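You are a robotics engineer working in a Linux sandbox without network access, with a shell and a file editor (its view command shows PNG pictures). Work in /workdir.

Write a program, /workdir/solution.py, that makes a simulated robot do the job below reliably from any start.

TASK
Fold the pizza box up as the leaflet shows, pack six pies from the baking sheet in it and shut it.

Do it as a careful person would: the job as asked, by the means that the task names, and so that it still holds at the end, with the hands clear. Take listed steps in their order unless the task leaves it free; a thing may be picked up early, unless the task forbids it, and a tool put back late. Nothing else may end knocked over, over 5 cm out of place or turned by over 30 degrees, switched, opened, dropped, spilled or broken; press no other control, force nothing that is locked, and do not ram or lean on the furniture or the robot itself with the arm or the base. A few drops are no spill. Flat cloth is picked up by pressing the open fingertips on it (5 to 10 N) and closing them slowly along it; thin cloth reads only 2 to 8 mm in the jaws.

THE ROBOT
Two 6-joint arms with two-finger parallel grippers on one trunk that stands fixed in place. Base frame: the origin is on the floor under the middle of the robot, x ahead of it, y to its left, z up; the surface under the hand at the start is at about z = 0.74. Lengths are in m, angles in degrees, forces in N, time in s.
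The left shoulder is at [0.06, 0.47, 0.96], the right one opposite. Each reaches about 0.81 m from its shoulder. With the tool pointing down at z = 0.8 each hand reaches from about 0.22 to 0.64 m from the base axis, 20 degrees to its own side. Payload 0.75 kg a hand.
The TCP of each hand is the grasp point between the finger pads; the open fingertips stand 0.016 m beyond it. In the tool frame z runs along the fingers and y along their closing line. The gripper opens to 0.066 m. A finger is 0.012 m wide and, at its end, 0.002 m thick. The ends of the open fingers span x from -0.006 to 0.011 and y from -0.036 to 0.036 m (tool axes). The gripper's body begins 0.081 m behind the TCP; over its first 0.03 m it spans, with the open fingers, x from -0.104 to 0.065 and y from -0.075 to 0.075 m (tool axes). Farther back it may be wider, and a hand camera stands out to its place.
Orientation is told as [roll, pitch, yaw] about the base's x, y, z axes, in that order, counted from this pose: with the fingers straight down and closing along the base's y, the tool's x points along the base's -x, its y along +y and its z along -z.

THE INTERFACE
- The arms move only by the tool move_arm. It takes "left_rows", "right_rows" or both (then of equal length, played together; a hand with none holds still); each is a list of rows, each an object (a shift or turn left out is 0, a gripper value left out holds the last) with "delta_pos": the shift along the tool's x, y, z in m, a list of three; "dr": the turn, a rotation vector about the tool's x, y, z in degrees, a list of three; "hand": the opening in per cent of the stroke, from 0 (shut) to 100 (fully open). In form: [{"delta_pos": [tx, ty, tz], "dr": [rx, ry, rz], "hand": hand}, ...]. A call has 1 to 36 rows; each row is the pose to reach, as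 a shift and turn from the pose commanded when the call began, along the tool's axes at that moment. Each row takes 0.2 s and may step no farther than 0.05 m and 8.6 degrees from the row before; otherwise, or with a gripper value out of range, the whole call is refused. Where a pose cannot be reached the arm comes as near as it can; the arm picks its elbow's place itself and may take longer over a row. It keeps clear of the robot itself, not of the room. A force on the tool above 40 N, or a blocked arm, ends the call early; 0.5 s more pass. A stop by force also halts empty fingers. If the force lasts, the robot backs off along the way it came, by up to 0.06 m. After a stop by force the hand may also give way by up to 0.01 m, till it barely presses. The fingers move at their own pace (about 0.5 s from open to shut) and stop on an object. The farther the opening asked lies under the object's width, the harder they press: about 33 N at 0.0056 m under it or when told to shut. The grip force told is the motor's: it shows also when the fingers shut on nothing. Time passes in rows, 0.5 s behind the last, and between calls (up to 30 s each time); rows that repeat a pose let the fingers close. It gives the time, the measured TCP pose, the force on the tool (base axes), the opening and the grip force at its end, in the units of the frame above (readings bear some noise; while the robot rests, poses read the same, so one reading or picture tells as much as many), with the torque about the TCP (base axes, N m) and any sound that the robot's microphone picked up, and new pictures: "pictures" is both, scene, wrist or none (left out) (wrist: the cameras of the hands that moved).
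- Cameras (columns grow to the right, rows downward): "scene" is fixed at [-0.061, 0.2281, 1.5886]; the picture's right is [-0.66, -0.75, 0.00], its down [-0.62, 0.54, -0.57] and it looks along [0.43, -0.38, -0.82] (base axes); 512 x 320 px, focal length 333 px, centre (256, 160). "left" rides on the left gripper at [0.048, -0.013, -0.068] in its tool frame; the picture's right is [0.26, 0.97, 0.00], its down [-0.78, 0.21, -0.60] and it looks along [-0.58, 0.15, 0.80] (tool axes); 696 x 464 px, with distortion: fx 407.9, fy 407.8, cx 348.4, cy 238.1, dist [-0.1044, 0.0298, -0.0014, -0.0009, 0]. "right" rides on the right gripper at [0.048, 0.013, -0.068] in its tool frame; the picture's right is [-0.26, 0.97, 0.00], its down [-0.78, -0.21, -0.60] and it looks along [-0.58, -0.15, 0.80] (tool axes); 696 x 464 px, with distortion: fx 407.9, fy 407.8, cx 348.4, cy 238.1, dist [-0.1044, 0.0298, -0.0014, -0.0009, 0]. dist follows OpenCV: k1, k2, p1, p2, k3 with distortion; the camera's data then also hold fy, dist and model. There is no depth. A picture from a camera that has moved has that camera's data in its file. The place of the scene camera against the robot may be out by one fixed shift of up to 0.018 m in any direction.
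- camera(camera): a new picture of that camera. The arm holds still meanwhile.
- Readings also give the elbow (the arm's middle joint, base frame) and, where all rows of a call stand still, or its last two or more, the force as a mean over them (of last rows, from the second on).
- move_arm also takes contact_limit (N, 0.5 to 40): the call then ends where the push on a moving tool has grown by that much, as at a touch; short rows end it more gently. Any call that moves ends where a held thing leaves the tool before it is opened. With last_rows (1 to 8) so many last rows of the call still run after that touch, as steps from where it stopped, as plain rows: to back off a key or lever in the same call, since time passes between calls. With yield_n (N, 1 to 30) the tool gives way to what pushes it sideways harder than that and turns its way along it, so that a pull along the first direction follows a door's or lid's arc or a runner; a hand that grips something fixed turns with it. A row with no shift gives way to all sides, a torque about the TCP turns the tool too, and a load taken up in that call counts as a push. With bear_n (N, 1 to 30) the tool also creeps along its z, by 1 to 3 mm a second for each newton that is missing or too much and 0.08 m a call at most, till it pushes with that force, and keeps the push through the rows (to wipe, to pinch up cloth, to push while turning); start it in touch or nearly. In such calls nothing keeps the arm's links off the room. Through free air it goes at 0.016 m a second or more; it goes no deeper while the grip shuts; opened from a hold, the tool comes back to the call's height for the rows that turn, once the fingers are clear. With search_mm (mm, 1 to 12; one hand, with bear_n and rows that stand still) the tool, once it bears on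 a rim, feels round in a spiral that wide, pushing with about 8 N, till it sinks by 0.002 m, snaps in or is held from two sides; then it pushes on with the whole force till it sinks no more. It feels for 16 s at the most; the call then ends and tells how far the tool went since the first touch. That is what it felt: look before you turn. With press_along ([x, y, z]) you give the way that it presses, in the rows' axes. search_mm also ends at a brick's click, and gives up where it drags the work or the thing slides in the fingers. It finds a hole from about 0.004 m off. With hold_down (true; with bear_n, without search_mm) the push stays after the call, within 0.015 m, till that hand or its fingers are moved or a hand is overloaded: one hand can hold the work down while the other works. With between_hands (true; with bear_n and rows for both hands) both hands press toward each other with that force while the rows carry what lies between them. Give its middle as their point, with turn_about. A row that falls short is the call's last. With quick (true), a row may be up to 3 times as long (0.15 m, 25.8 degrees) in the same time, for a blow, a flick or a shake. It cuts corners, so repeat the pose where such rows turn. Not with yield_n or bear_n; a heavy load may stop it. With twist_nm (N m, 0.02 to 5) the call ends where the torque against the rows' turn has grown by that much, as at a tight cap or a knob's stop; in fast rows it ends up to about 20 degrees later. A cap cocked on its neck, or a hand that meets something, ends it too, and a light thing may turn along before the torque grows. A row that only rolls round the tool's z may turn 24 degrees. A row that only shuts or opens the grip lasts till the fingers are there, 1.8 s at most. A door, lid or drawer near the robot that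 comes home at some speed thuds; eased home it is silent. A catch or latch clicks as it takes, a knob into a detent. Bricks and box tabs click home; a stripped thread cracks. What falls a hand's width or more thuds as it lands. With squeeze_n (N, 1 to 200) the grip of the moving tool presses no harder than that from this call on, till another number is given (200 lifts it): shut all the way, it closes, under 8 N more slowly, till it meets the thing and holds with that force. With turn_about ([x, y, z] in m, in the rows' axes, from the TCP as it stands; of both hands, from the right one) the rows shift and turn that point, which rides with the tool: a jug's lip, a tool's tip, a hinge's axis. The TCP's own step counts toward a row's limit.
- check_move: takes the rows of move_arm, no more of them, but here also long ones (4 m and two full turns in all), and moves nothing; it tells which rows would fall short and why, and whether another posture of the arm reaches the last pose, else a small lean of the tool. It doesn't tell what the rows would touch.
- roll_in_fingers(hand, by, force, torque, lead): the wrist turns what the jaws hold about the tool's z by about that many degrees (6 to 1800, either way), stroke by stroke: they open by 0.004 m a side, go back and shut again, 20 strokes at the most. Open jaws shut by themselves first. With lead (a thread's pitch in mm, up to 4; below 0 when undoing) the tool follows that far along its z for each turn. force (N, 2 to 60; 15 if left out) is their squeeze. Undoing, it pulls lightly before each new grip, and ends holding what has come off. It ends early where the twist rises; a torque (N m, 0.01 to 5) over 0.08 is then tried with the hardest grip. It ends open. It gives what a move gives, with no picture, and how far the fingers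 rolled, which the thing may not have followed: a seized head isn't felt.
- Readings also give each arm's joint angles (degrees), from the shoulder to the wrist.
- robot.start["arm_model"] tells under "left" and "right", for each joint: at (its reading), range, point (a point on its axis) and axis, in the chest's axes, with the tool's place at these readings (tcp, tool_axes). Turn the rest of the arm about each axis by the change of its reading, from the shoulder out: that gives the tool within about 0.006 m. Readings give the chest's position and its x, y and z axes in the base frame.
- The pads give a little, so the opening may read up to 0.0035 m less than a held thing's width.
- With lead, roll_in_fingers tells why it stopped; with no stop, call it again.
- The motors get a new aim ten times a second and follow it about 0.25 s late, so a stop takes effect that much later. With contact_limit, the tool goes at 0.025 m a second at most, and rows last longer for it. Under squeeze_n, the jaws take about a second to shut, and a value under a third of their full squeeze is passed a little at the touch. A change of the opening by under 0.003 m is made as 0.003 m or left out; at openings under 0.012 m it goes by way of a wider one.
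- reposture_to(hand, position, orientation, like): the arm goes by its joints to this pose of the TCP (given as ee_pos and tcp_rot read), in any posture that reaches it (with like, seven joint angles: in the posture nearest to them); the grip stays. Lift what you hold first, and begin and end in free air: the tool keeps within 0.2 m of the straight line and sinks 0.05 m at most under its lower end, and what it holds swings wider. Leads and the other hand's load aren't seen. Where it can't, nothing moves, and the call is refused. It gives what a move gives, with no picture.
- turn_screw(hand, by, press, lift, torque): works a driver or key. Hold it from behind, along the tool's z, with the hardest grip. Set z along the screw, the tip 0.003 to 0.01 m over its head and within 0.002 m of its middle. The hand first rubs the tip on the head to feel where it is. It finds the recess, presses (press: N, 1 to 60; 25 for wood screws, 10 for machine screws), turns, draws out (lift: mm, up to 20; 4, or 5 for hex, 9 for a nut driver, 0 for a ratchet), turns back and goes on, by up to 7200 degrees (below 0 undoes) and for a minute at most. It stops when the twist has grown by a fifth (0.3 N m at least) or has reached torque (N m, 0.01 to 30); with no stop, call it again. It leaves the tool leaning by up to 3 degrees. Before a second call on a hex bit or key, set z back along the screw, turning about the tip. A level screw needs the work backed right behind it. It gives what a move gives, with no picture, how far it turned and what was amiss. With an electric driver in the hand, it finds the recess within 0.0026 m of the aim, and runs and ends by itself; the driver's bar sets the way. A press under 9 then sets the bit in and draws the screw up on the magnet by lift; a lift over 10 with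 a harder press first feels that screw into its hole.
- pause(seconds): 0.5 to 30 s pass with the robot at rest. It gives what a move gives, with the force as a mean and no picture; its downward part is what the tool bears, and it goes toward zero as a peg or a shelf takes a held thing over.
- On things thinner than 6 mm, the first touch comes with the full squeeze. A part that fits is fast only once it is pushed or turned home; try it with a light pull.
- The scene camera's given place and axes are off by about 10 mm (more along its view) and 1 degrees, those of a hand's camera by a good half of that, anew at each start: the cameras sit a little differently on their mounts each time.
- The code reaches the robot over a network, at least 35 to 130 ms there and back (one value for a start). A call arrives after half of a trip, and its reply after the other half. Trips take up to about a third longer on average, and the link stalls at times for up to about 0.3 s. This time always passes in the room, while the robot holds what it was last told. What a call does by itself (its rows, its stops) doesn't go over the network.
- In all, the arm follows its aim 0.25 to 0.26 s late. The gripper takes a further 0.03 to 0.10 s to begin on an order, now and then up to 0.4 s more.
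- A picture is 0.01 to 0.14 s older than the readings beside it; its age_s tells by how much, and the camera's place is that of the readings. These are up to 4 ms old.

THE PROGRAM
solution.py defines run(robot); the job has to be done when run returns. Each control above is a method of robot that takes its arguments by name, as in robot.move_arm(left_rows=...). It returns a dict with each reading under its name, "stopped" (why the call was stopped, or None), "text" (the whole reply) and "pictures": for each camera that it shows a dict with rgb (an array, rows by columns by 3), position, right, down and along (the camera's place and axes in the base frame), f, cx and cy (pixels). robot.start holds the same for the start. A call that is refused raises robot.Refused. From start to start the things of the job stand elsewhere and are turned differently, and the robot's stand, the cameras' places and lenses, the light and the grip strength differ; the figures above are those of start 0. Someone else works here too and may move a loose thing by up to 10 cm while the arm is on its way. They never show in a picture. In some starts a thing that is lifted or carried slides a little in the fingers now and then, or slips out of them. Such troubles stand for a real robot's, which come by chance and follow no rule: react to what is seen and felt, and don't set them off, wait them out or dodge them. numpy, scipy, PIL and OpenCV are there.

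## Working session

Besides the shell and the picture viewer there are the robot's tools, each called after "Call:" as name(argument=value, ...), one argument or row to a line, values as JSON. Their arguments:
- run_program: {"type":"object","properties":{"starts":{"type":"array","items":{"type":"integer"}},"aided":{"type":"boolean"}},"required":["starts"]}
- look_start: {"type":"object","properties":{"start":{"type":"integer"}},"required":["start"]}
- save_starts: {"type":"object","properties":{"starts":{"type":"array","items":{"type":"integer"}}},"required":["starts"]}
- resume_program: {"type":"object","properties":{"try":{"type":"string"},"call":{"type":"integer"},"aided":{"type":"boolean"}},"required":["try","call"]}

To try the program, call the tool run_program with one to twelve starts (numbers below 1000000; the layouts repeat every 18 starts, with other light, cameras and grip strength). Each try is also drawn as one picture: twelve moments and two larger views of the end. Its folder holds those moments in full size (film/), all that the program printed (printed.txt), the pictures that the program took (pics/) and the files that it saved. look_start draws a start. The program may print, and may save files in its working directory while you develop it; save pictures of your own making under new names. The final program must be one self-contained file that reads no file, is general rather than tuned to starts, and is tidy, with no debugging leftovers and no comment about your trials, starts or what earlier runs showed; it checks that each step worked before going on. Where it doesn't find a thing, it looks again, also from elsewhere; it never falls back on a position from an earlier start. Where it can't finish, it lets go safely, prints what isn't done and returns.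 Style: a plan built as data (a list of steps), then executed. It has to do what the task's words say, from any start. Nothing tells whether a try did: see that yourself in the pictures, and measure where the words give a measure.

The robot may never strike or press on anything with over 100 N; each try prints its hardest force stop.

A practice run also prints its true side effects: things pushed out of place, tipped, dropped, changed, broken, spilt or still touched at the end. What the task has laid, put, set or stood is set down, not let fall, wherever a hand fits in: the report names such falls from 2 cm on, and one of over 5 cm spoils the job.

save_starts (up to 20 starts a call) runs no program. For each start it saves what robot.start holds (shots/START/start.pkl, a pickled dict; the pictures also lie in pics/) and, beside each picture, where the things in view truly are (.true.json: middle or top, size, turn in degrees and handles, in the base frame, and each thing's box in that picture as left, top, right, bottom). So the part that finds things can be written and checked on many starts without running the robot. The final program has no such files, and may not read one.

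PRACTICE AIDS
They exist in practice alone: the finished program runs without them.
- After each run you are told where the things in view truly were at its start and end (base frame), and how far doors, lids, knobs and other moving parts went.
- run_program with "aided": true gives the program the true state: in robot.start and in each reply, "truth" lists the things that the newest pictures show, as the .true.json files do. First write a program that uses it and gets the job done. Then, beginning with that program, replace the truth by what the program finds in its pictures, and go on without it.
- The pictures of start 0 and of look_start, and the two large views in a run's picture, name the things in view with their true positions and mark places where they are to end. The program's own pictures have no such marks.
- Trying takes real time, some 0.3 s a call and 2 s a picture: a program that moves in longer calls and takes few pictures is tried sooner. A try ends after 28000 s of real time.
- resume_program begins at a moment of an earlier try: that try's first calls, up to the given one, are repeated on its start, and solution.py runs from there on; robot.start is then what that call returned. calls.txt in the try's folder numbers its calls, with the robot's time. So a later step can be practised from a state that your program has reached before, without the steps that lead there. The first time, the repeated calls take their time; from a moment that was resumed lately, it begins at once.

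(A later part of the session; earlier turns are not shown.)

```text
truly, parts that move: pizza box wall top turns from 90 (shut) to 0 (open) degrees: -0 at the start, -0 to 129.7 on the way, 82.5 at the end; pizza box inner wall turns from 90 (shut) to 0 (open) degrees: 0 at the start, -1.2 to 108.5 on the way, 96.7 at the end; pizza box front wall turns from 90 (shut) to 0 (open) degrees: -0 at the start, -0.1 to 97.7 on the way, 89.5 at the end; pizza box left front ear turns from 90 (shut) to 0 (open) degrees: -0 at the start, -27.9 to 126.7 on the way, 89.6 at the end; pizza box left side turns from 90 (shut) to 0 (open) degrees: 0 at the start, 0 to 146.6 on the way, 91.5 at the end; pizza box back wall turns from 90 (shut) to 0 (open) degrees: -0 at the start, -0.4 to 90.5 on the way, 90.4 at the end; pizza box left back ear turns from 90 (shut) to 0 (open) degrees: 0 at the start, -27.9 to 153.5 on the way, 91.5 at the end; pizza box right back ear turns from 90 (shut) to 0 (open) degrees: 0 at the start, -49.7 to 141.8 on the way, 88 at the end

start 82: the program ran to its end; ended at 2501 s after 1220 calls; force stops 5, the hardest at 44 N; side effects: none; picture: runs/080_start82/film.png
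truly, at the start (base frame, m): pizza box middle [0.314, -0.386, 0.741], turned 177.0 degrees; pie middle [0.453, 0.122, 0.755], turned -16.0 degrees; pizza box inside top [0.314, -0.388, 0.743], turned 177.0 degrees; pie middle [0.371, 0.038, 0.755], turned 58.0 degrees; pie middle [0.287, 0.121, 0.755], turned -90.0 degrees; pie middle [0.454, 0.039, 0.755], turned 95.0 degrees; pie middle [0.37, 0.121, 0.755], turned -53.0 degrees; pie middle [0.288, 0.038, 0.755], turned 21.0 degrees; pizza box left front ear middle [0.447, -0.26, 0.741], turned to -0.0 degrees (shut 90.0, open 0.0); pizza box left side middle [0.441, -0.393, 0.741], turned to 0.0 degrees (shut 90.0, open 0.0); pizza box front wall middle [0.32, -0.254, 0.741], turned to -0.0 degrees (shut 90.0, open 0.0); pizza box wall top middle [0.322, -0.225, 0.741], turned to -0.0 degrees (shut 90.0, open 0.0); pizza box inner wall middle [0.323, -0.197, 0.741], turned to 0.0 degrees (shut 90.0, open 0.0); box leaflet middle [0.721, -0.406, 0.873], turned -103.0 degrees; baking sheet middle [0.371, 0.08, 0.744], turned -90.0 degrees; pizza box left back ear middle [0.434, -0.524, 0.741], turned to 0.0 degrees (shut 90.0, open 0.0)
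truly, at the end (base frame, m): pizza box inside top [0.401, -0.223, 0.743], turned -177.0 degrees; pie middle [0.403, -0.205, 0.754], turned -97.0 degrees; pizza box right back ear middle [0.333, -0.329, 0.767], turned to 89.7 degrees (shut 90.0, open 0.0); pizza box back wall middle [0.407, -0.328, 0.767], turned to 89.7 degrees (shut 90.0, open 0.0); baking sheet middle [0.371, 0.08, 0.744], turned -90.0 degrees; pizza box lid middle [0.401, -0.227, 0.789], turned to 92.4 degrees (shut 90.0, open 0.0); pizza box right lid wing middle [0.303, -0.229, 0.768], turned to 87.9 degrees (shut 90.0, open 0.0); pizza box right side middle [0.299, -0.227, 0.767], turned to 89.5 degrees (shut 90.0, open 0.0); pizza box left side middle [0.502, -0.216, 0.767], turned to 91.4 degrees (shut 90.0, open 0.0); pizza box wall top middle [0.395, -0.118, 0.793], turned to 81.7 degrees (shut 90.0, open 0.0); pizza box lid flap middle [0.396, -0.131, 0.765], turned to 102.3 degrees (shut 90.0, open 0.0)
truly, parts that move: pizza box left front ear turns from 90 (shut) to 0 (open) degrees: -0 at the start, -40 to 129.4 on the way, 89.6 at the end; pizza box left side turns from 90 (shut) to 0 (open) degrees: 0 at the start, 0 to 149.6 on the way, 91.4 at the end; pizza box front wall turns from 90 (shut) to 0 (open) degrees: -0 at the start, -0.3 to 98.4 on the way, 89.5 at the end; pizza box wall top turns from 90 (shut) to 0 (open) degrees: -0 at the start, -0.1 to 126.9 on the way, 81.7 at the end; pizza box inner wall turns from 90 (shut) to 0 (open) degrees: 0 at the start, -1.1 to 109.9 on the way, 97.5 at the end; pizza box left back ear turns from 90 (shut) to 0 (open) degrees: 0 at the start, -39.9 to 151.2 on the way, 89.5 at the end; pizza box back wall turns from 90 (shut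) to 0 (open) degrees: -0 at the start, -2.6 to 90.5 on the way, 89.7 at the end; pizza box right side turns from 90 (shut) to 0 (open) degrees: 0 at the start, 0 to 152.9 on the way, 89.5 at the end

start 83: the program ran to its end; ended at 2339 s after 1116 calls; force stops 3, the hardest at 41 N; side effects: none; picture: runs/080_start83/film.png
truly, at the start (base frame, m): pizza box middle [0.385, -0.356, 0.741], turned 153.0 degrees; pie middle [0.459, 0.07, 0.755], turned -113.0 degrees; pizza box inside top [0.384, -0.357, 0.743], turned 153.0 degrees; pie middle [0.542, 0.083, 0.755], turned -150.0 degrees; pie middle [0.377, 0.057, 0.755], turned -76.0 degrees; pie middle [0.39, -0.025, 0.755], turned 173.0 degrees; pie middle [0.472, -0.012, 0.755], turned 136.0 degrees; pie middle [0.554, 0.001, 0.755], turned 99.0 degrees; pizza box right front ear middle [0.331, -0.18, 0.741], turned to 0.0 degrees (shut 90.0, open 0.0); pizza box front wall middle [0.444, -0.238, 0.741], turned to -0.0 degrees (shut 90.0, open 0.0); baking sheet middle [0.466, 0.029, 0.744], turned 99.0 degrees; pizza box wall top middle [0.458, -0.212, 0.741], turned to -0.0 degrees (shut 90.0, open 0.0); pizza box inner wall middle [0.47, -0.187, 0.741], turned to 0.0 degrees (shut 90.0, open 0.0); pizza box right side middle [0.271, -0.298, 0.741], turned to 0.0 degrees (shut 90.0, open 0.0); pizza box left front ear middle [0.558, -0.295, 0.741], turned to -0.0 degrees (shut 90.0, open 0.0); pizza box left side middle [0.498, -0.413, 0.741], turned to 0.0 degrees (shut 90.0, open 0.0)
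truly, at the end (base frame, m): pizza box inside top [0.399, -0.229, 0.743], turned 178.0 degrees; pie middle [0.402, -0.206, 0.754], turned 137.0 degrees; pizza box back wall middle [0.395, -0.334, 0.767], turned to 90.4 degrees (shut 90.0, open 0.0); pizza box lid middle [0.399, -0.232, 0.789], turned to 91.7 degrees (shut 90.0, open 0.0); pizza box right side middle [0.297, -0.224, 0.767], turned to 89.9 degrees (shut 90.0, open 0.0); baking sheet middle [0.466, 0.029, 0.744], turned 99.0 degrees; pizza box left side middle [0.5, -0.231, 0.767], turned to 91.5 degrees (shut 90.0, open 0.0); pizza box wall top middle [0.403, -0.124, 0.793], turned to 80.9 degrees (shut 90.0, open 0.0); pizza box lid flap middle [0.402, -0.136, 0.765], turned to 102.4 degrees (shut 90.0, open 0.0); pizza box inner wall middle [0.402, -0.128, 0.769], turned to 98.2 degrees (shut 90.0, open 0.0)
truly, parts that move: pizza box right front ear turns from 90 (shut) to 0 (open) degrees: 0 at the start, -39.6 to 141 on the way, 89.6 at the end; pizza box front wall turns from 90 (shut) to 0 (open) degrees: -0 at the start, -0.3 to 99.4 on the way, 89.5 at the end; pizza box wall top turns from 90 (shut) to 0 (open) degrees: -0 at the start, -0 to 120.7 on the way, 80.9 at the end; pizza box inner wall turns from 90 (shut) to 0 (open) degrees: 0 at the start, -1.2 to 109 on the way, 98.2 at the end; pizza box right side turns from 90 (shut) to 0 (open) degrees: 0 at the start, 0 to 149.4 on the way, 89.9 at the end; pizza box left front ear turns from 90 (shut) to 0 (open) degrees: -0 at the start, -24.4 to 130.8 on the way, 89.6 at the end; pizza box left side turns from 90 (shut) to 0 (open) degrees: 0 at the start, 0 to 146.4 on the way, 91.5 at the end; pizza box right back ear turns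 from 90 (shut) to 0 (open) degrees: 0 at the start, -39.6 to 144.7 on the way, 86.2 at the end

start 84: the program ran to its end; ended at 2675 s after 1294 calls; force stops 6, the hardest at 46 N; side effects: none; picture: runs/080_start84/film.png
truly, at the start (base frame, m): pizza box middle [0.405, -0.238, 0.741], turned 160.0 degrees; pie middle [0.459, 0.137, 0.755], turned 134.0 degrees; pizza box inside top [0.404, -0.239, 0.743], turned 160.0 degrees; pie middle [0.342, 0.149, 0.755], turned -14.0 degrees; pie middle [0.33, 0.032, 0.755], turned 60.0 degrees; pie middle [0.277, 0.097, 0.755], turned -51.0 degrees; pie middle [0.394, 0.085, 0.755], turned 97.0 degrees; pie middle [0.406, 0.201, 0.755], turned 23.0 degrees; pizza box right front ear middle [0.331, -0.07, 0.741], turned to -0.0 degrees (shut 90.0, open 0.0); baking sheet middle [0.368, 0.117, 0.744], turned -51.0 degrees; pizza box right side middle [0.285, -0.194, 0.741], turned to 0.0 degrees (shut 90.0, open 0.0); pizza box front wall middle [0.45, -0.114, 0.741], turned to -0.0 degrees (shut 90.0, open 0.0); pizza box wall top middle [0.46, -0.087, 0.741], turned to -0.0 degrees (shut 90.0, open 0.0); pizza box inner wall middle [0.47, -0.06, 0.741], turned to 0.0 degrees (shut 90.0, open 0.0); pizza box right back ear middle [0.24, -0.318, 0.741], turned to 0.0 degrees (shut 90.0, open 0.0); pizza box back wall middle [0.359, -0.362, 0.741], turned to -0.0 degrees (shut 90.0, open 0.0)
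truly, at the end (base frame, m): pizza box middle [0.466, -0.18, 0.741], turned -174.0 degrees; pie middle [0.406, -0.216, 0.754], turned -6.0 degrees; pizza box inside top [0.466, -0.181, 0.743], turned -174.0 degrees; pie middle [0.534, -0.216, 0.754], turned -138.0 degrees; pie middle [0.473, -0.242, 0.754], turned 33.0 degrees; pie middle [0.518, -0.134, 0.754], turned -79.0 degrees; pie middle [0.459, -0.162, 0.754], turned -52.0 degrees; pizza box left lid wing middle [0.579, -0.386, 0.846], turned to 101.8 degrees (shut 90.0, open 0.0); pizza box lid middle [0.488, -0.406, 0.83], turned to 24.1 degrees (shut 90.0, open 0.0); pizza box left back ear middle [0.548, -0.275, 0.766], turned to 91.4 degrees (shut 90.0, open 0.0); pizza box back wall middle [0.478, -0.31, 0.75], turned to 19.9 degrees (shut 90.0, open 0.0); pizza box lid flap middle [0.493, -0.462, 0.913], turned to 97.0 degrees (shut 90.0, open 0.0); pizza box right back ear middle [0.403, -0.289, 0.768], turned to 90.0 degrees (shut 90.0, open 0.0); pizza box right lid wing middle [0.38, -0.407, 0.845], turned to 59.5 degrees (shut 90.0, open 0.0); pizza box left side middle [0.566, -0.17, 0.767], turned to 91.5 degrees (shut 90.0, open 0.0); box leaflet middle [0.724, -0.287, 0.873], turned -100.0 degrees
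truly, parts that move: pizza box right front ear turns from 90 (shut) to 0 (open) degrees: -0 at the start, -27.9 to 126.1 on the way, 89.9 at the end; pizza box right side turns from 90 (shut) to 0 (open) degrees: 0 at the start, 0 to 146.2 on the way, 88.7 at the end; pizza box front wall turns from 90 (shut) to 0 (open) degrees: -0 at the start, -0.1 to 90.6 on the way, 89.5 at the end; pizza box wall top turns from 90 (shut) to 0 (open) degrees: -0 at the start, -0 to 126.9 on the way, 81.7 at the end; pizza box inner wall turns from 90 (shut) to 0 (open) degrees: 0 at the start, -1.1 to 110.2 on the way, 97.4 at the end; pizza box right back ear turns from 90 (shut) to 0 (open) degrees: 0 at the start, -27.9 to 141.8 on the way, 90 at the end; pizza box back wall turns from 90 (shut) to 0 (open) degrees: -0 at the start, -2.6 to 73.3 on the way, 19.9 at the end; pizza box lid turns from 90 (shut) to 0 (open) degrees: 0 at the start, -1.4 to 60.8 on the way, 24.1 at the end
TROUBLE the lid does not stay down 1294

start 88: the program ran to its end; ended at 2129 s after 1058 calls; force stops 3, the hardest at 54 N; side effects: none; picture: runs/080_start88/film.png
truly, at the start (base frame, m): pizza box middle [0.288, -0.304, 0.741], turned -165.0 degrees; pie middle [0.432, 0.062, 0.755], turned -150.0 degrees; pizza box inside top [0.288, -0.305, 0.743], turned -165.0 degrees; pie middle [0.359, 0.154, 0.755], turned -76.0 degrees; pie middle [0.349, 0.072, 0.755], turned -39.0 degrees; pie middle [0.339, -0.01, 0.755], turned -2.0 degrees; pie middle [0.422, -0.02, 0.755], turned -113.0 degrees; pie middle [0.442, 0.144, 0.755], turned 173.0 degrees; box leaflet middle [0.628, -0.339, 0.873], turned -83.0 degrees; pizza box left back ear middle [0.444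, -0.398, 0.741], turned to 0.0 degrees (shut 90.0, open 0.0); baking sheet middle [0.39, 0.067, 0.744], turned 173.0 degrees; pizza box left side middle [0.41, -0.271, 0.741], turned to 0.0 degrees (shut 90.0, open 0.0); pizza box left lid wing middle [0.468, -0.527, 0.741], turned to 0.0 degrees (shut 90.0, open 0.0); pizza box back wall middle [0.321, -0.431, 0.741], turned to -0.0 degrees (shut 90.0, open 0.0); pizza box left front ear middle [0.376, -0.143, 0.741], turned to -0.0 degrees (shut 90.0, open 0.0); pizza box inner wall middle [0.239, -0.12, 0.741], turned to 0.0 degrees (shut 90.0, open 0.0)
truly, at the end (base frame, m): pizza box inside top [0.392, -0.234, 0.743], turned 179.0 degrees; pie middle [0.394, -0.216, 0.754], turned 95.0 degrees; pizza box back wall middle [0.391, -0.339, 0.767], turned to 90.5 degrees (shut 90.0, open 0.0); pizza box lid middle [0.392, -0.237, 0.789], turned to 91.7 degrees (shut 90.0, open 0.0); baking sheet middle [0.39, 0.067, 0.744], turned 173.0 degrees; pizza box right lid wing middle [0.294, -0.233, 0.768], turned to 87.9 degrees (shut 90.0, open 0.0); pizza box right side middle [0.29, -0.231, 0.767], turned to 89.4 degrees (shut 90.0, open 0.0); pizza box left side middle [0.493, -0.233, 0.767], turned to 91.5 degrees (shut 90.0, open 0.0); pizza box wall top middle [0.393, -0.129, 0.793], turned to 80.8 degrees (shut 90.0, open 0.0); box leaflet middle [0.639, -0.339, 0.873], turned -85.0 degrees; pizza box lid flap middle [0.393, -0.141, 0.765], turned to 102.7 degrees (shut 90.0, open 0.0); pizza box inner wall middle [0.393, -0.133, 0.769], turned to 98.3 degrees (shut 90.0, open 0.0); pizza box front wall middle [0.393, -0.126, 0.767], turned to 89.5 degrees (shut 90.0, open 0.0)
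truly, parts that move: pizza box left back ear turns from 90 (shut) to 0 (open) degrees: 0 at the start, -24.9 to 155.1 on the way, 92.4 at the end; pizza box left side turns from 90 (shut) to 0 (open) degrees: 0 at the start, 0 to 145.1 on the way, 91.5 at the end; pizza box left lid wing turns from 90 (shut) to 0 (open) degrees: 0 at the start, 0 to 167.8 on the way, 100 at the end; pizza box back wall turns from 90 (shut) to 0 (open) degrees: -0 at the start, -0.1 to 90.5 on the way, 90.5 at the end; pizza box left front ear turns from 90 (shut) to 0 (open) degrees: -0 at the start, -24.9 to 115.7 on the way, 89.6 at the end; pizza box inner wall turns from 90 (shut) to 0 (open) degrees: 0 at the start, -1.1 to 109.8 on the way, 98.3 at the end; pizza box lid turns from 90 (shut) to 0 (open) degrees: 0 at the start, -0.1 to 91.7 on the way, 91.7 at the end; pizza box front wall turns from 90 (shut) to 0 (open) degrees: -0 at the start, -0.2 to 95.3 on the way, 89.5 at the end

start 89: the program ran to its end; ended at 2529 s after 1232 calls; force stops 4, the hardest at 54 N; side effects: none; picture: runs/080_start89/film.png
truly, at the start (base frame, m): pizza box middle [0.429, -0.147, 0.741], turned 172.0 degrees; pie middle [0.435, 0.155, 0.755], turned 152.0 degrees; pizza box inside top [0.428, -0.148, 0.743], turned 172.0 degrees; pie middle [0.533, 0.219, 0.755], turned -134.0 degrees; pie middle [0.598, 0.121, 0.755], turned 78.0 degrees; pie middle [0.452, 0.236, 0.755], turned -97.0 degrees; pie middle [0.517, 0.138, 0.755], turned 115.0 degrees; pie middle [0.615, 0.203, 0.755], turned -171.0 degrees; baking sheet middle [0.525, 0.179, 0.744], turned 78.0 degrees; pizza box inner wall middle [0.456, 0.041, 0.741], turned to 0.0 degrees (shut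 90.0, open 0.0); pizza box wall top middle [0.452, 0.013, 0.741], turned to -0.0 degrees (shut 90.0, open 0.0); pizza box right front ear middle [0.322, 0.003, 0.741], turned to -0.0 degrees (shut 90.0, open 0.0); pizza box front wall middle [0.448, -0.016, 0.741], turned to -0.0 degrees (shut 90.0, open 0.0); pizza box right side middle [0.303, -0.128, 0.741], turned to 0.0 degrees (shut 90.0, open 0.0); pizza box left front ear middle [0.574, -0.034, 0.741], turned to -0.0 degrees (shut 90.0, open 0.0); pizza box right back ear middle [0.284, -0.259, 0.741], turned to 0.0 degrees (shut 90.0, open 0.0)
truly, at the end (base frame, m): pizza box middle [0.492, -0.197, 0.741], turned -165.0 degrees; pie middle [0.45, -0.252, 0.754], turned 95.0 degrees; pizza box inside top [0.492, -0.199, 0.743], turned -165.0 degrees; pie middle [0.509, -0.259, 0.754], turned 12.0 degrees; pie middle [0.533, -0.14, 0.754], turned -160.0 degrees; pie middle [0.427, -0.175, 0.754], turned 161.0 degrees; pie middle [0.488, -0.178, 0.754], turned 115.0 degrees; pizza box wall top middle [0.465, -0.097, 0.793], turned to 79.3 degrees (shut 90.0, open 0.0); pizza box inner wall middle [0.466, -0.101, 0.769], turned to 99.8 degrees (shut 90.0, open 0.0); pizza box front wall middle [0.464, -0.094, 0.767], turned to 89.6 degrees (shut 90.0, open 0.0); pizza box right side middle [0.393, -0.224, 0.767], turned to 88.8 degrees (shut 90.0, open 0.0); pizza box left side middle [0.589, -0.171, 0.767], turned to 91.5 degrees (shut 90.0, open 0.0); pizza box right back ear middle [0.449, -0.318, 0.768], turned to 86.0 degrees (shut 90.0, open 0.0); pizza box lid middle [0.528, -0.329, 0.881], turned to 43.7 degrees (shut 90.0, open 0.0); pizza box left back ear middle [0.588, -0.277, 0.766], turned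 to 92.1 degrees (shut 90.0, open 0.0); pizza box back wall middle [0.524, -0.317, 0.761], turned to 48.3 degrees (shut 90.0, open 0.0)
truly, parts that move: pizza box inner wall turns from 90 (shut) to 0 (open) degrees: 0 at the start, -1.2 to 110.4 on the way, 99.8 at the end; pizza box wall top turns from 90 (shut) to 0 (open) degrees: -0 at the start, -0 to 123 on the way, 79.3 at the end; pizza box right front ear turns from 90 (shut) to 0 (open) degrees: -0 at the start, -27.9 to 130.8 on the way, 89.6 at the end; pizza box front wall turns from 90 (shut) to 0 (open) degrees: -0 at the start, -0.1 to 97.6 on the way, 89.6 at the end; pizza box right side turns from 90 (shut) to 0 (open) degrees: 0 at the start, 0 to 146.8 on the way, 88.8 at the end; pizza box left front ear turns from 90 (shut) to 0 (open) degrees: -0 at the start, -55.4 to 128.8 on the way, 89.6 at the end; pizza box right back ear turns from 90 (shut) to 0 (open) degrees: 0 at the start, -27.9 to 140.1 on the way, 86 at the end; pizza box back wall turns from 90 (shut) to 0 (open) degrees: -0 at the start, -0.1 to 90.5 on the way, 48.3 at the end
TROUBLE the lid does not stay down 1232
```

```bash
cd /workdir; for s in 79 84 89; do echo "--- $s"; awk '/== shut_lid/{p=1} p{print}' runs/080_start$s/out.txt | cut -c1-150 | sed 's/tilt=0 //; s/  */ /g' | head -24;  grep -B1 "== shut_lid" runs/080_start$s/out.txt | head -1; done
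```

```text
--- 79
== shut_lid @ 1138 01:20
 hold 46 [-102.5 53.8 38.5] 1.9 [ 3.4 -7.1 10.7]
 [ 15. 15. -70. 165. 0.] tip [-105. -311. 76.] F [0. 0. 2.] w66 x=393 y=-237 yaw=2 lid=18 flap=98 near wing=54 
 [ 25. 22. -70. 165. 0.] tip [-102. -274. 136.] F [ 4. -3. -4.] w66 x=393 y=-237 yaw=2 lid=21 flap=98 near wing=54 
 [ 40. 28. -75. 150. 0.] tip [-108. -209. 170.] F [ 3. -3. -2.] w66 x=393 y=-237 yaw=2 lid=26 flap=98 near wing=54 
 [ 60. 42. -85. 120. 0.] tip [-118. -114. 164.] F [ 1. -1. -3.] w66 x=393 y=-237 yaw=2 lid=36 flap=98 near wing=54 
 [ 68. 50. -87. 95. 0.] tip [-120. -85. 133.] F [-3. -1. 0.] w66 x=393 y=-237 yaw=2 lid=41 flap=98 near wing=54 
 [ 68. 50. -87. 95. 42.] tip [-109. -61. 135.] F [3. 1. 0.] w66 x=393 y=-237 yaw=2 lid=41 flap=98 near wing=54 
 [ 68. 50. -46. 95. 42.] tip [-77. -60. 129.] F [-12. -3. 3.] w66 x=408 y=-226 yaw=7 lid=42 flap=98 near wing=66 
 [ 76. 57. -46. 92. 42.] tip [-73. -39. 114.] F [-11. -9. 9.] w66 x=411 y=-224 yaw=7 back=79 lid=50 flap=98 near wing=70 
 # 1165 stopped in row 5 (right hand): the force on the tool passed its limit 
 [ 82. 64. -46. 88. 42.] tip [-67. -37. 113.] F [2. 0. 3.] w66 x=414 y=-221 yaw=8 back=80 lid=49 near wing=73 the force on the tool passe
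 [ 82. 64. -78. 88. 42.] tip [-80. -34. 112.] F [12. -8. 6.] w66 x=409 y=-231 yaw=3 back=82 lid=49 near wing=67 
 # 1169 stopped in row 4 (left hand): the force on the tool passed its limit a
 # 1173 stopped in row 9 (right hand): the force on the tool passed its limit 
 down tip [-64. -45. 104.] F [-3. -1. 10.] w66 x=429 y=-237 yaw=2 back=81 lid=50 near wing=60 
 again: the lid does not go down
 look104 sh0.79 ov0.93 at 428,-245,0 err[-0.6 -9.2 0.1 -0.9]
 look105 sh0.87 ov0.96 at 431,-242,-0 err[ 2.2 -5.6 0.8 -1.1]
 take in -3,22.9 out -1,23.0 l4 F9,3,-0 w2 g30 d-0,6,2 a91.5 
 look106 sh0.84 ov0.91 at 401,-235,1 err[ 0.3 -5.1 -0.8 -1. ]
 hold 46 [-102.7 55.2 37.6] 1.9 [ 3.5 -5.5 12.7]
 [ 15. 15. -70. 165. 0.] tip [-102. -309. 78.] F [ 0. -1. 3.] w66 x=401 y=-228 yaw=1 lid=24 flap=98 near wing=54 
 [ 25. 22. -70. 165. 0.] tip [-101. -274. 138.] F [ 2. -2. -4.] w66 x=401 y=-228 yaw=1 lid=24 flap=98 near wing=54 
 look102 sh0.87 ov0.94 at 394,-240,1 err[ 0.5 -1.7 -1.9 -0.7]
--- 84
== shut_lid @ 1032 01:17
 hold 46 [-103.3 53.4 38.7] 1.9 [ 0.3 0. 14.2]
 [ 15. 15. -70. 165. 0.] tip [-100. -311. 79.] F [ 0. -1. 3.] w66 x=401 y=-235 yaw=-1 lid=27 flap=99 near wing=59 
 [ 25. 22. -70. 165. 0.] tip [-100. -275. 140.] F [ 3. -4. -4.] w66 x=401 y=-235 yaw=-1 lid=27 flap=99 near wing=59 
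 [ 40. 28. -75. 150. 0.] tip [-105. -209. 175.] F [ 5. -3. -2.] w66 x=401 y=-235 yaw=-1 lid=33 flap=99 near wing=59 
 [ 60. 42. -85. 120. 0.] tip [-113. -112. 171.] F [ 0. -2. -3.] w66 x=401 y=-235 yaw=-1 lid=45 flap=99 near wing=59 
 [ 68. 50. -87. 95. 0.] tip [-115. -83. 138.] F [-4. -3. -0.] w66 x=401 y=-235 yaw=-1 back=66 lid=51 flap=99 near wing=59 
 [ 68. 50. -87. 95. 42.] tip [-107. -60. 141.] F [4. 2. 0.] w66 x=401 y=-235 yaw=-1 back=65 lid=51 flap=99 near wing=59 
 [ 68. 50. -46. 95. 42.] tip [-70. -59. 136.] F [-8. -4. 1.] w66 x=410 y=-227 yaw=3 back=62 lid=55 flap=99 near wing=88 
 [ 76. 57. -46. 92. 42.] tip [-64. -41. 124.] F [-16. -13. 18.] w66 x=411 y=-226 yaw=3 back=67 lid=59 flap=98 near wing=96 
 # 1059 stopped in row 5 (right hand): the force on the tool passed its limit 
 [ 82. 64. -46. 88. 42.] tip [-59. -36. 122.] F [0. 2. 4.] w66 x=415 y=-223 yaw=4 back=68 lid=58 near wing=100 the force on the tool pass
 [ 82. 64. -78. 88. 42.] tip [-72. -33. 122.] F [14. -8. 12.] w66 x=411 y=-226 yaw=2 tilt=3 back=71 lid=58 near wing=99 
 # 1063 stopped in row 5 (left hand): the force on the tool passed its limit a
 # 1067 stopped in row 10 (right hand): the force on the tool passed its limit
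 down tip [-50. -50. 114.] F [ 0. -0. 7.] w66 x=435 y=-237 yaw=1 back=70 lid=57 near wing=88 
 again: the lid does not go down
 look102 sh0.90 ov0.96 at 438,-230,-2 err[-2.8 -2.8 0.7 -0.5]
 look103 sh0.86 ov0.96 at 440,-233,-2 err[-0.6 -6.2 1.7 -0.4]
 take in -4,24.7 out -2,24.8 l4 F10,3,-4 w2 g29 d3,4,0 t1 a91.5 
 look104 sh0.86 ov0.95 at 406,-239,0 err[ 0.2 -10.1 1.7 0.1]
 hold 46 [-103.6 52. 38.8] 1.9 [ 6.8 -11. 13.8]
 [ 15. 15. -70. 165. 0.] tip [-102. -309. 79.] F [ 1. -1. 2.] w66 x=407 y=-229 yaw=0 lid=26 flap=98 near wing=60 
 [ 25. 22. -70. 165. 0.] tip [-102. -273. 140.] F [ 4. -3. -4.] w66 x=407 y=-229 yaw=0 lid=26 flap=98 near wing=60 
 look100 sh0.82 ov0.94 at 400,-236,-1 err[-0.2 -0.3  1.8  0.3]
--- 89
== shut_lid @ 1098 01:20
 hold 46 [-102.5 52.7 38.1] 1.9 [-2.1 4.8 15.9]
 [ 15. 15. -70. 165. 0.] tip [-102. -310. 79.] F [ 0. -2. 2.] w66 x=399 y=-237 yaw=-3 lid=20 flap=98 near wing=54 
 [ 25. 22. -70. 165. 0.] tip [-102. -274. 140.] F [ 4. -3. -3.] w66 x=399 y=-237 yaw=-3 lid=24 flap=98 near wing=54 
 [ 40. 28. -75. 150. 0.] tip [-107. -208. 175.] F [ 3. -2. -2.] w66 x=399 y=-237 yaw=-3 lid=28 flap=98 near wing=54 
 [ 60. 42. -85. 120. 0.] tip [-118. -111. 168.] F [ 0. -1. -3.] w66 x=399 y=-237 yaw=-3 lid=39 flap=98 near wing=54 
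 [ 68. 50. -87. 95. 0.] tip [-120. -84. 133.] F [-4. -3. 1.] w66 x=399 y=-237 yaw=-3 lid=43 flap=98 near wing=54 
 [ 68. 50. -87. 95. 42.] tip [-109. -61. 139.] F [ 3. 3. -1.] w66 x=399 y=-237 yaw=-3 lid=43 flap=98 near wing=54 
 [ 68. 50. -46. 95. 42.] tip [-78. -61. 130.] F [-13. -4. 3.] w66 x=414 y=-229 yaw=2 lid=45 flap=98 near wing=64 
 [ 76. 57. -46. 92. 42.] tip [-75. -40. 116.] F [-17. -14. 17.] w66 x=415 y=-228 yaw=2 back=79 lid=50 flap=98 near wing=70 
 # 1126 stopped in row 5 (right hand): the force on the tool passed its limit 
 [ 82. 64. -46. 88. 42.] tip [-68. -38. 115.] F [-1. -0. 4.] w66 x=420 y=-224 yaw=3 back=79 lid=49 near wing=74 the force on the tool pa
 [ 82. 64. -78. 88. 42.] tip [-80. -32. 114.] F [12. -7. 7.] w66 x=422 y=-225 yaw=1 back=81 lid=49 near wing=66 
 down tip [-99. -18. 63.] F [ 2. 2. 10.] w66 x=425 y=-240 yaw=0 back=90 lid=79 near wing=2 
== press_lid @ 1139 01:22
 look102 sh0.19 ov0.96 at 454,-208,35 err lid=56/57.3
 look104 sh0.78 ov0.59 at 495,-195,15 err[2.6 2.5 0.9 0.5] lid=140/43.7
 look105 sh0.67 ov0.91 at 492,-203,15 err[ 0.4 -5.6 0. 0.3] lid=140/43.7
 press tip [-5. 67. 31.] F [1. 1. 2.] w0 x=492 y=-197 yaw=15 back=48 lid=44 near wing=19 
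 look106 sh0.77 ov0.96 at 491,-196,15 err[-1.3 1.1 0.2 0.5] lid=90/43.7
 press tip [-6. 69. 33.] F [0. 1. 3.] w0 x=492 y=-197 yaw=15 back=48 
 look107 sh0.76 ov0.96 at 491,-196,15 err[-1.4 1.1 0.2 0.4] lid=89/43.7
 press tip [-5. 69. 33.] F [1. 2. 2.] w0 x=492 y=-197 yaw=15 back=48 
 look108 sh0.75 ov0.97 at 490,-196,15 err[-1.7 1. 0.2 0.4] lid=90/43.7
 look101 sh0.80 ov0.92 at 402,-233,-3 err[ 4.4  5.2 -1.   0.5]
```

```bash
cd /workdir && ls && wc src/*.py
```

```text
build.sh
dev
exp
final.sh
pics
runs
shots
solution.py
src
src_ctx10
src_ctx11
src_ctx12
src_ctx13
src_ctx14
src_ctx15
start0
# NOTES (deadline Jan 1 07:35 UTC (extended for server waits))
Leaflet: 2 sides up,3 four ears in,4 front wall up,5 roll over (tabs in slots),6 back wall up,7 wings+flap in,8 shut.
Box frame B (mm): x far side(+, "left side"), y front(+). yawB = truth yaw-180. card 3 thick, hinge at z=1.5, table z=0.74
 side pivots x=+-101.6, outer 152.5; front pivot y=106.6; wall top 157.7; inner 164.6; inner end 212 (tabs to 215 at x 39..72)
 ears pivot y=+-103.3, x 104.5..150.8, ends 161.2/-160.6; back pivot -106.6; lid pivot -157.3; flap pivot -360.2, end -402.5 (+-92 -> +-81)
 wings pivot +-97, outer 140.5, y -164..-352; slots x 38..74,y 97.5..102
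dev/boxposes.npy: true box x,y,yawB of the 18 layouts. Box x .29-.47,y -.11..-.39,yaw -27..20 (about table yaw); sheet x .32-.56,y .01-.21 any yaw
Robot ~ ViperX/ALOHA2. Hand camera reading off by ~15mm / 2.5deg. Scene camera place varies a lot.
Arm FK at q=0 (right): waist z at (.06,-.47), shoulder z=.96 axis y, elbow +(.0595,0,.3) axis y, roll z, wrist pitch at +.3 (y), roll z, TCP +.2; tool axes = identity. left: mirrored (axes 0,3,5 negated)
Hand cam mount truly off by up to 13 mm (calibrate from fingertips in picture); joint offsets up to 5 deg; offsets-only model leaves ~1.2mm/0.2deg.
dev/flat.py: outline of blank + edge fit (works). runs/003_start{0,7,2}/log.pkl: calibration pictures (last 4: opening 75,50,25,0)
  318  1769 14332 src/a_arm.py
  274  1941 15183 src/b_box.py
  104   746  6015 src/c_cal.py
  733  4790 38159 src/d_job.py
   75   356  5167 src/z_dev.py
 1504  9602 78856 total
```

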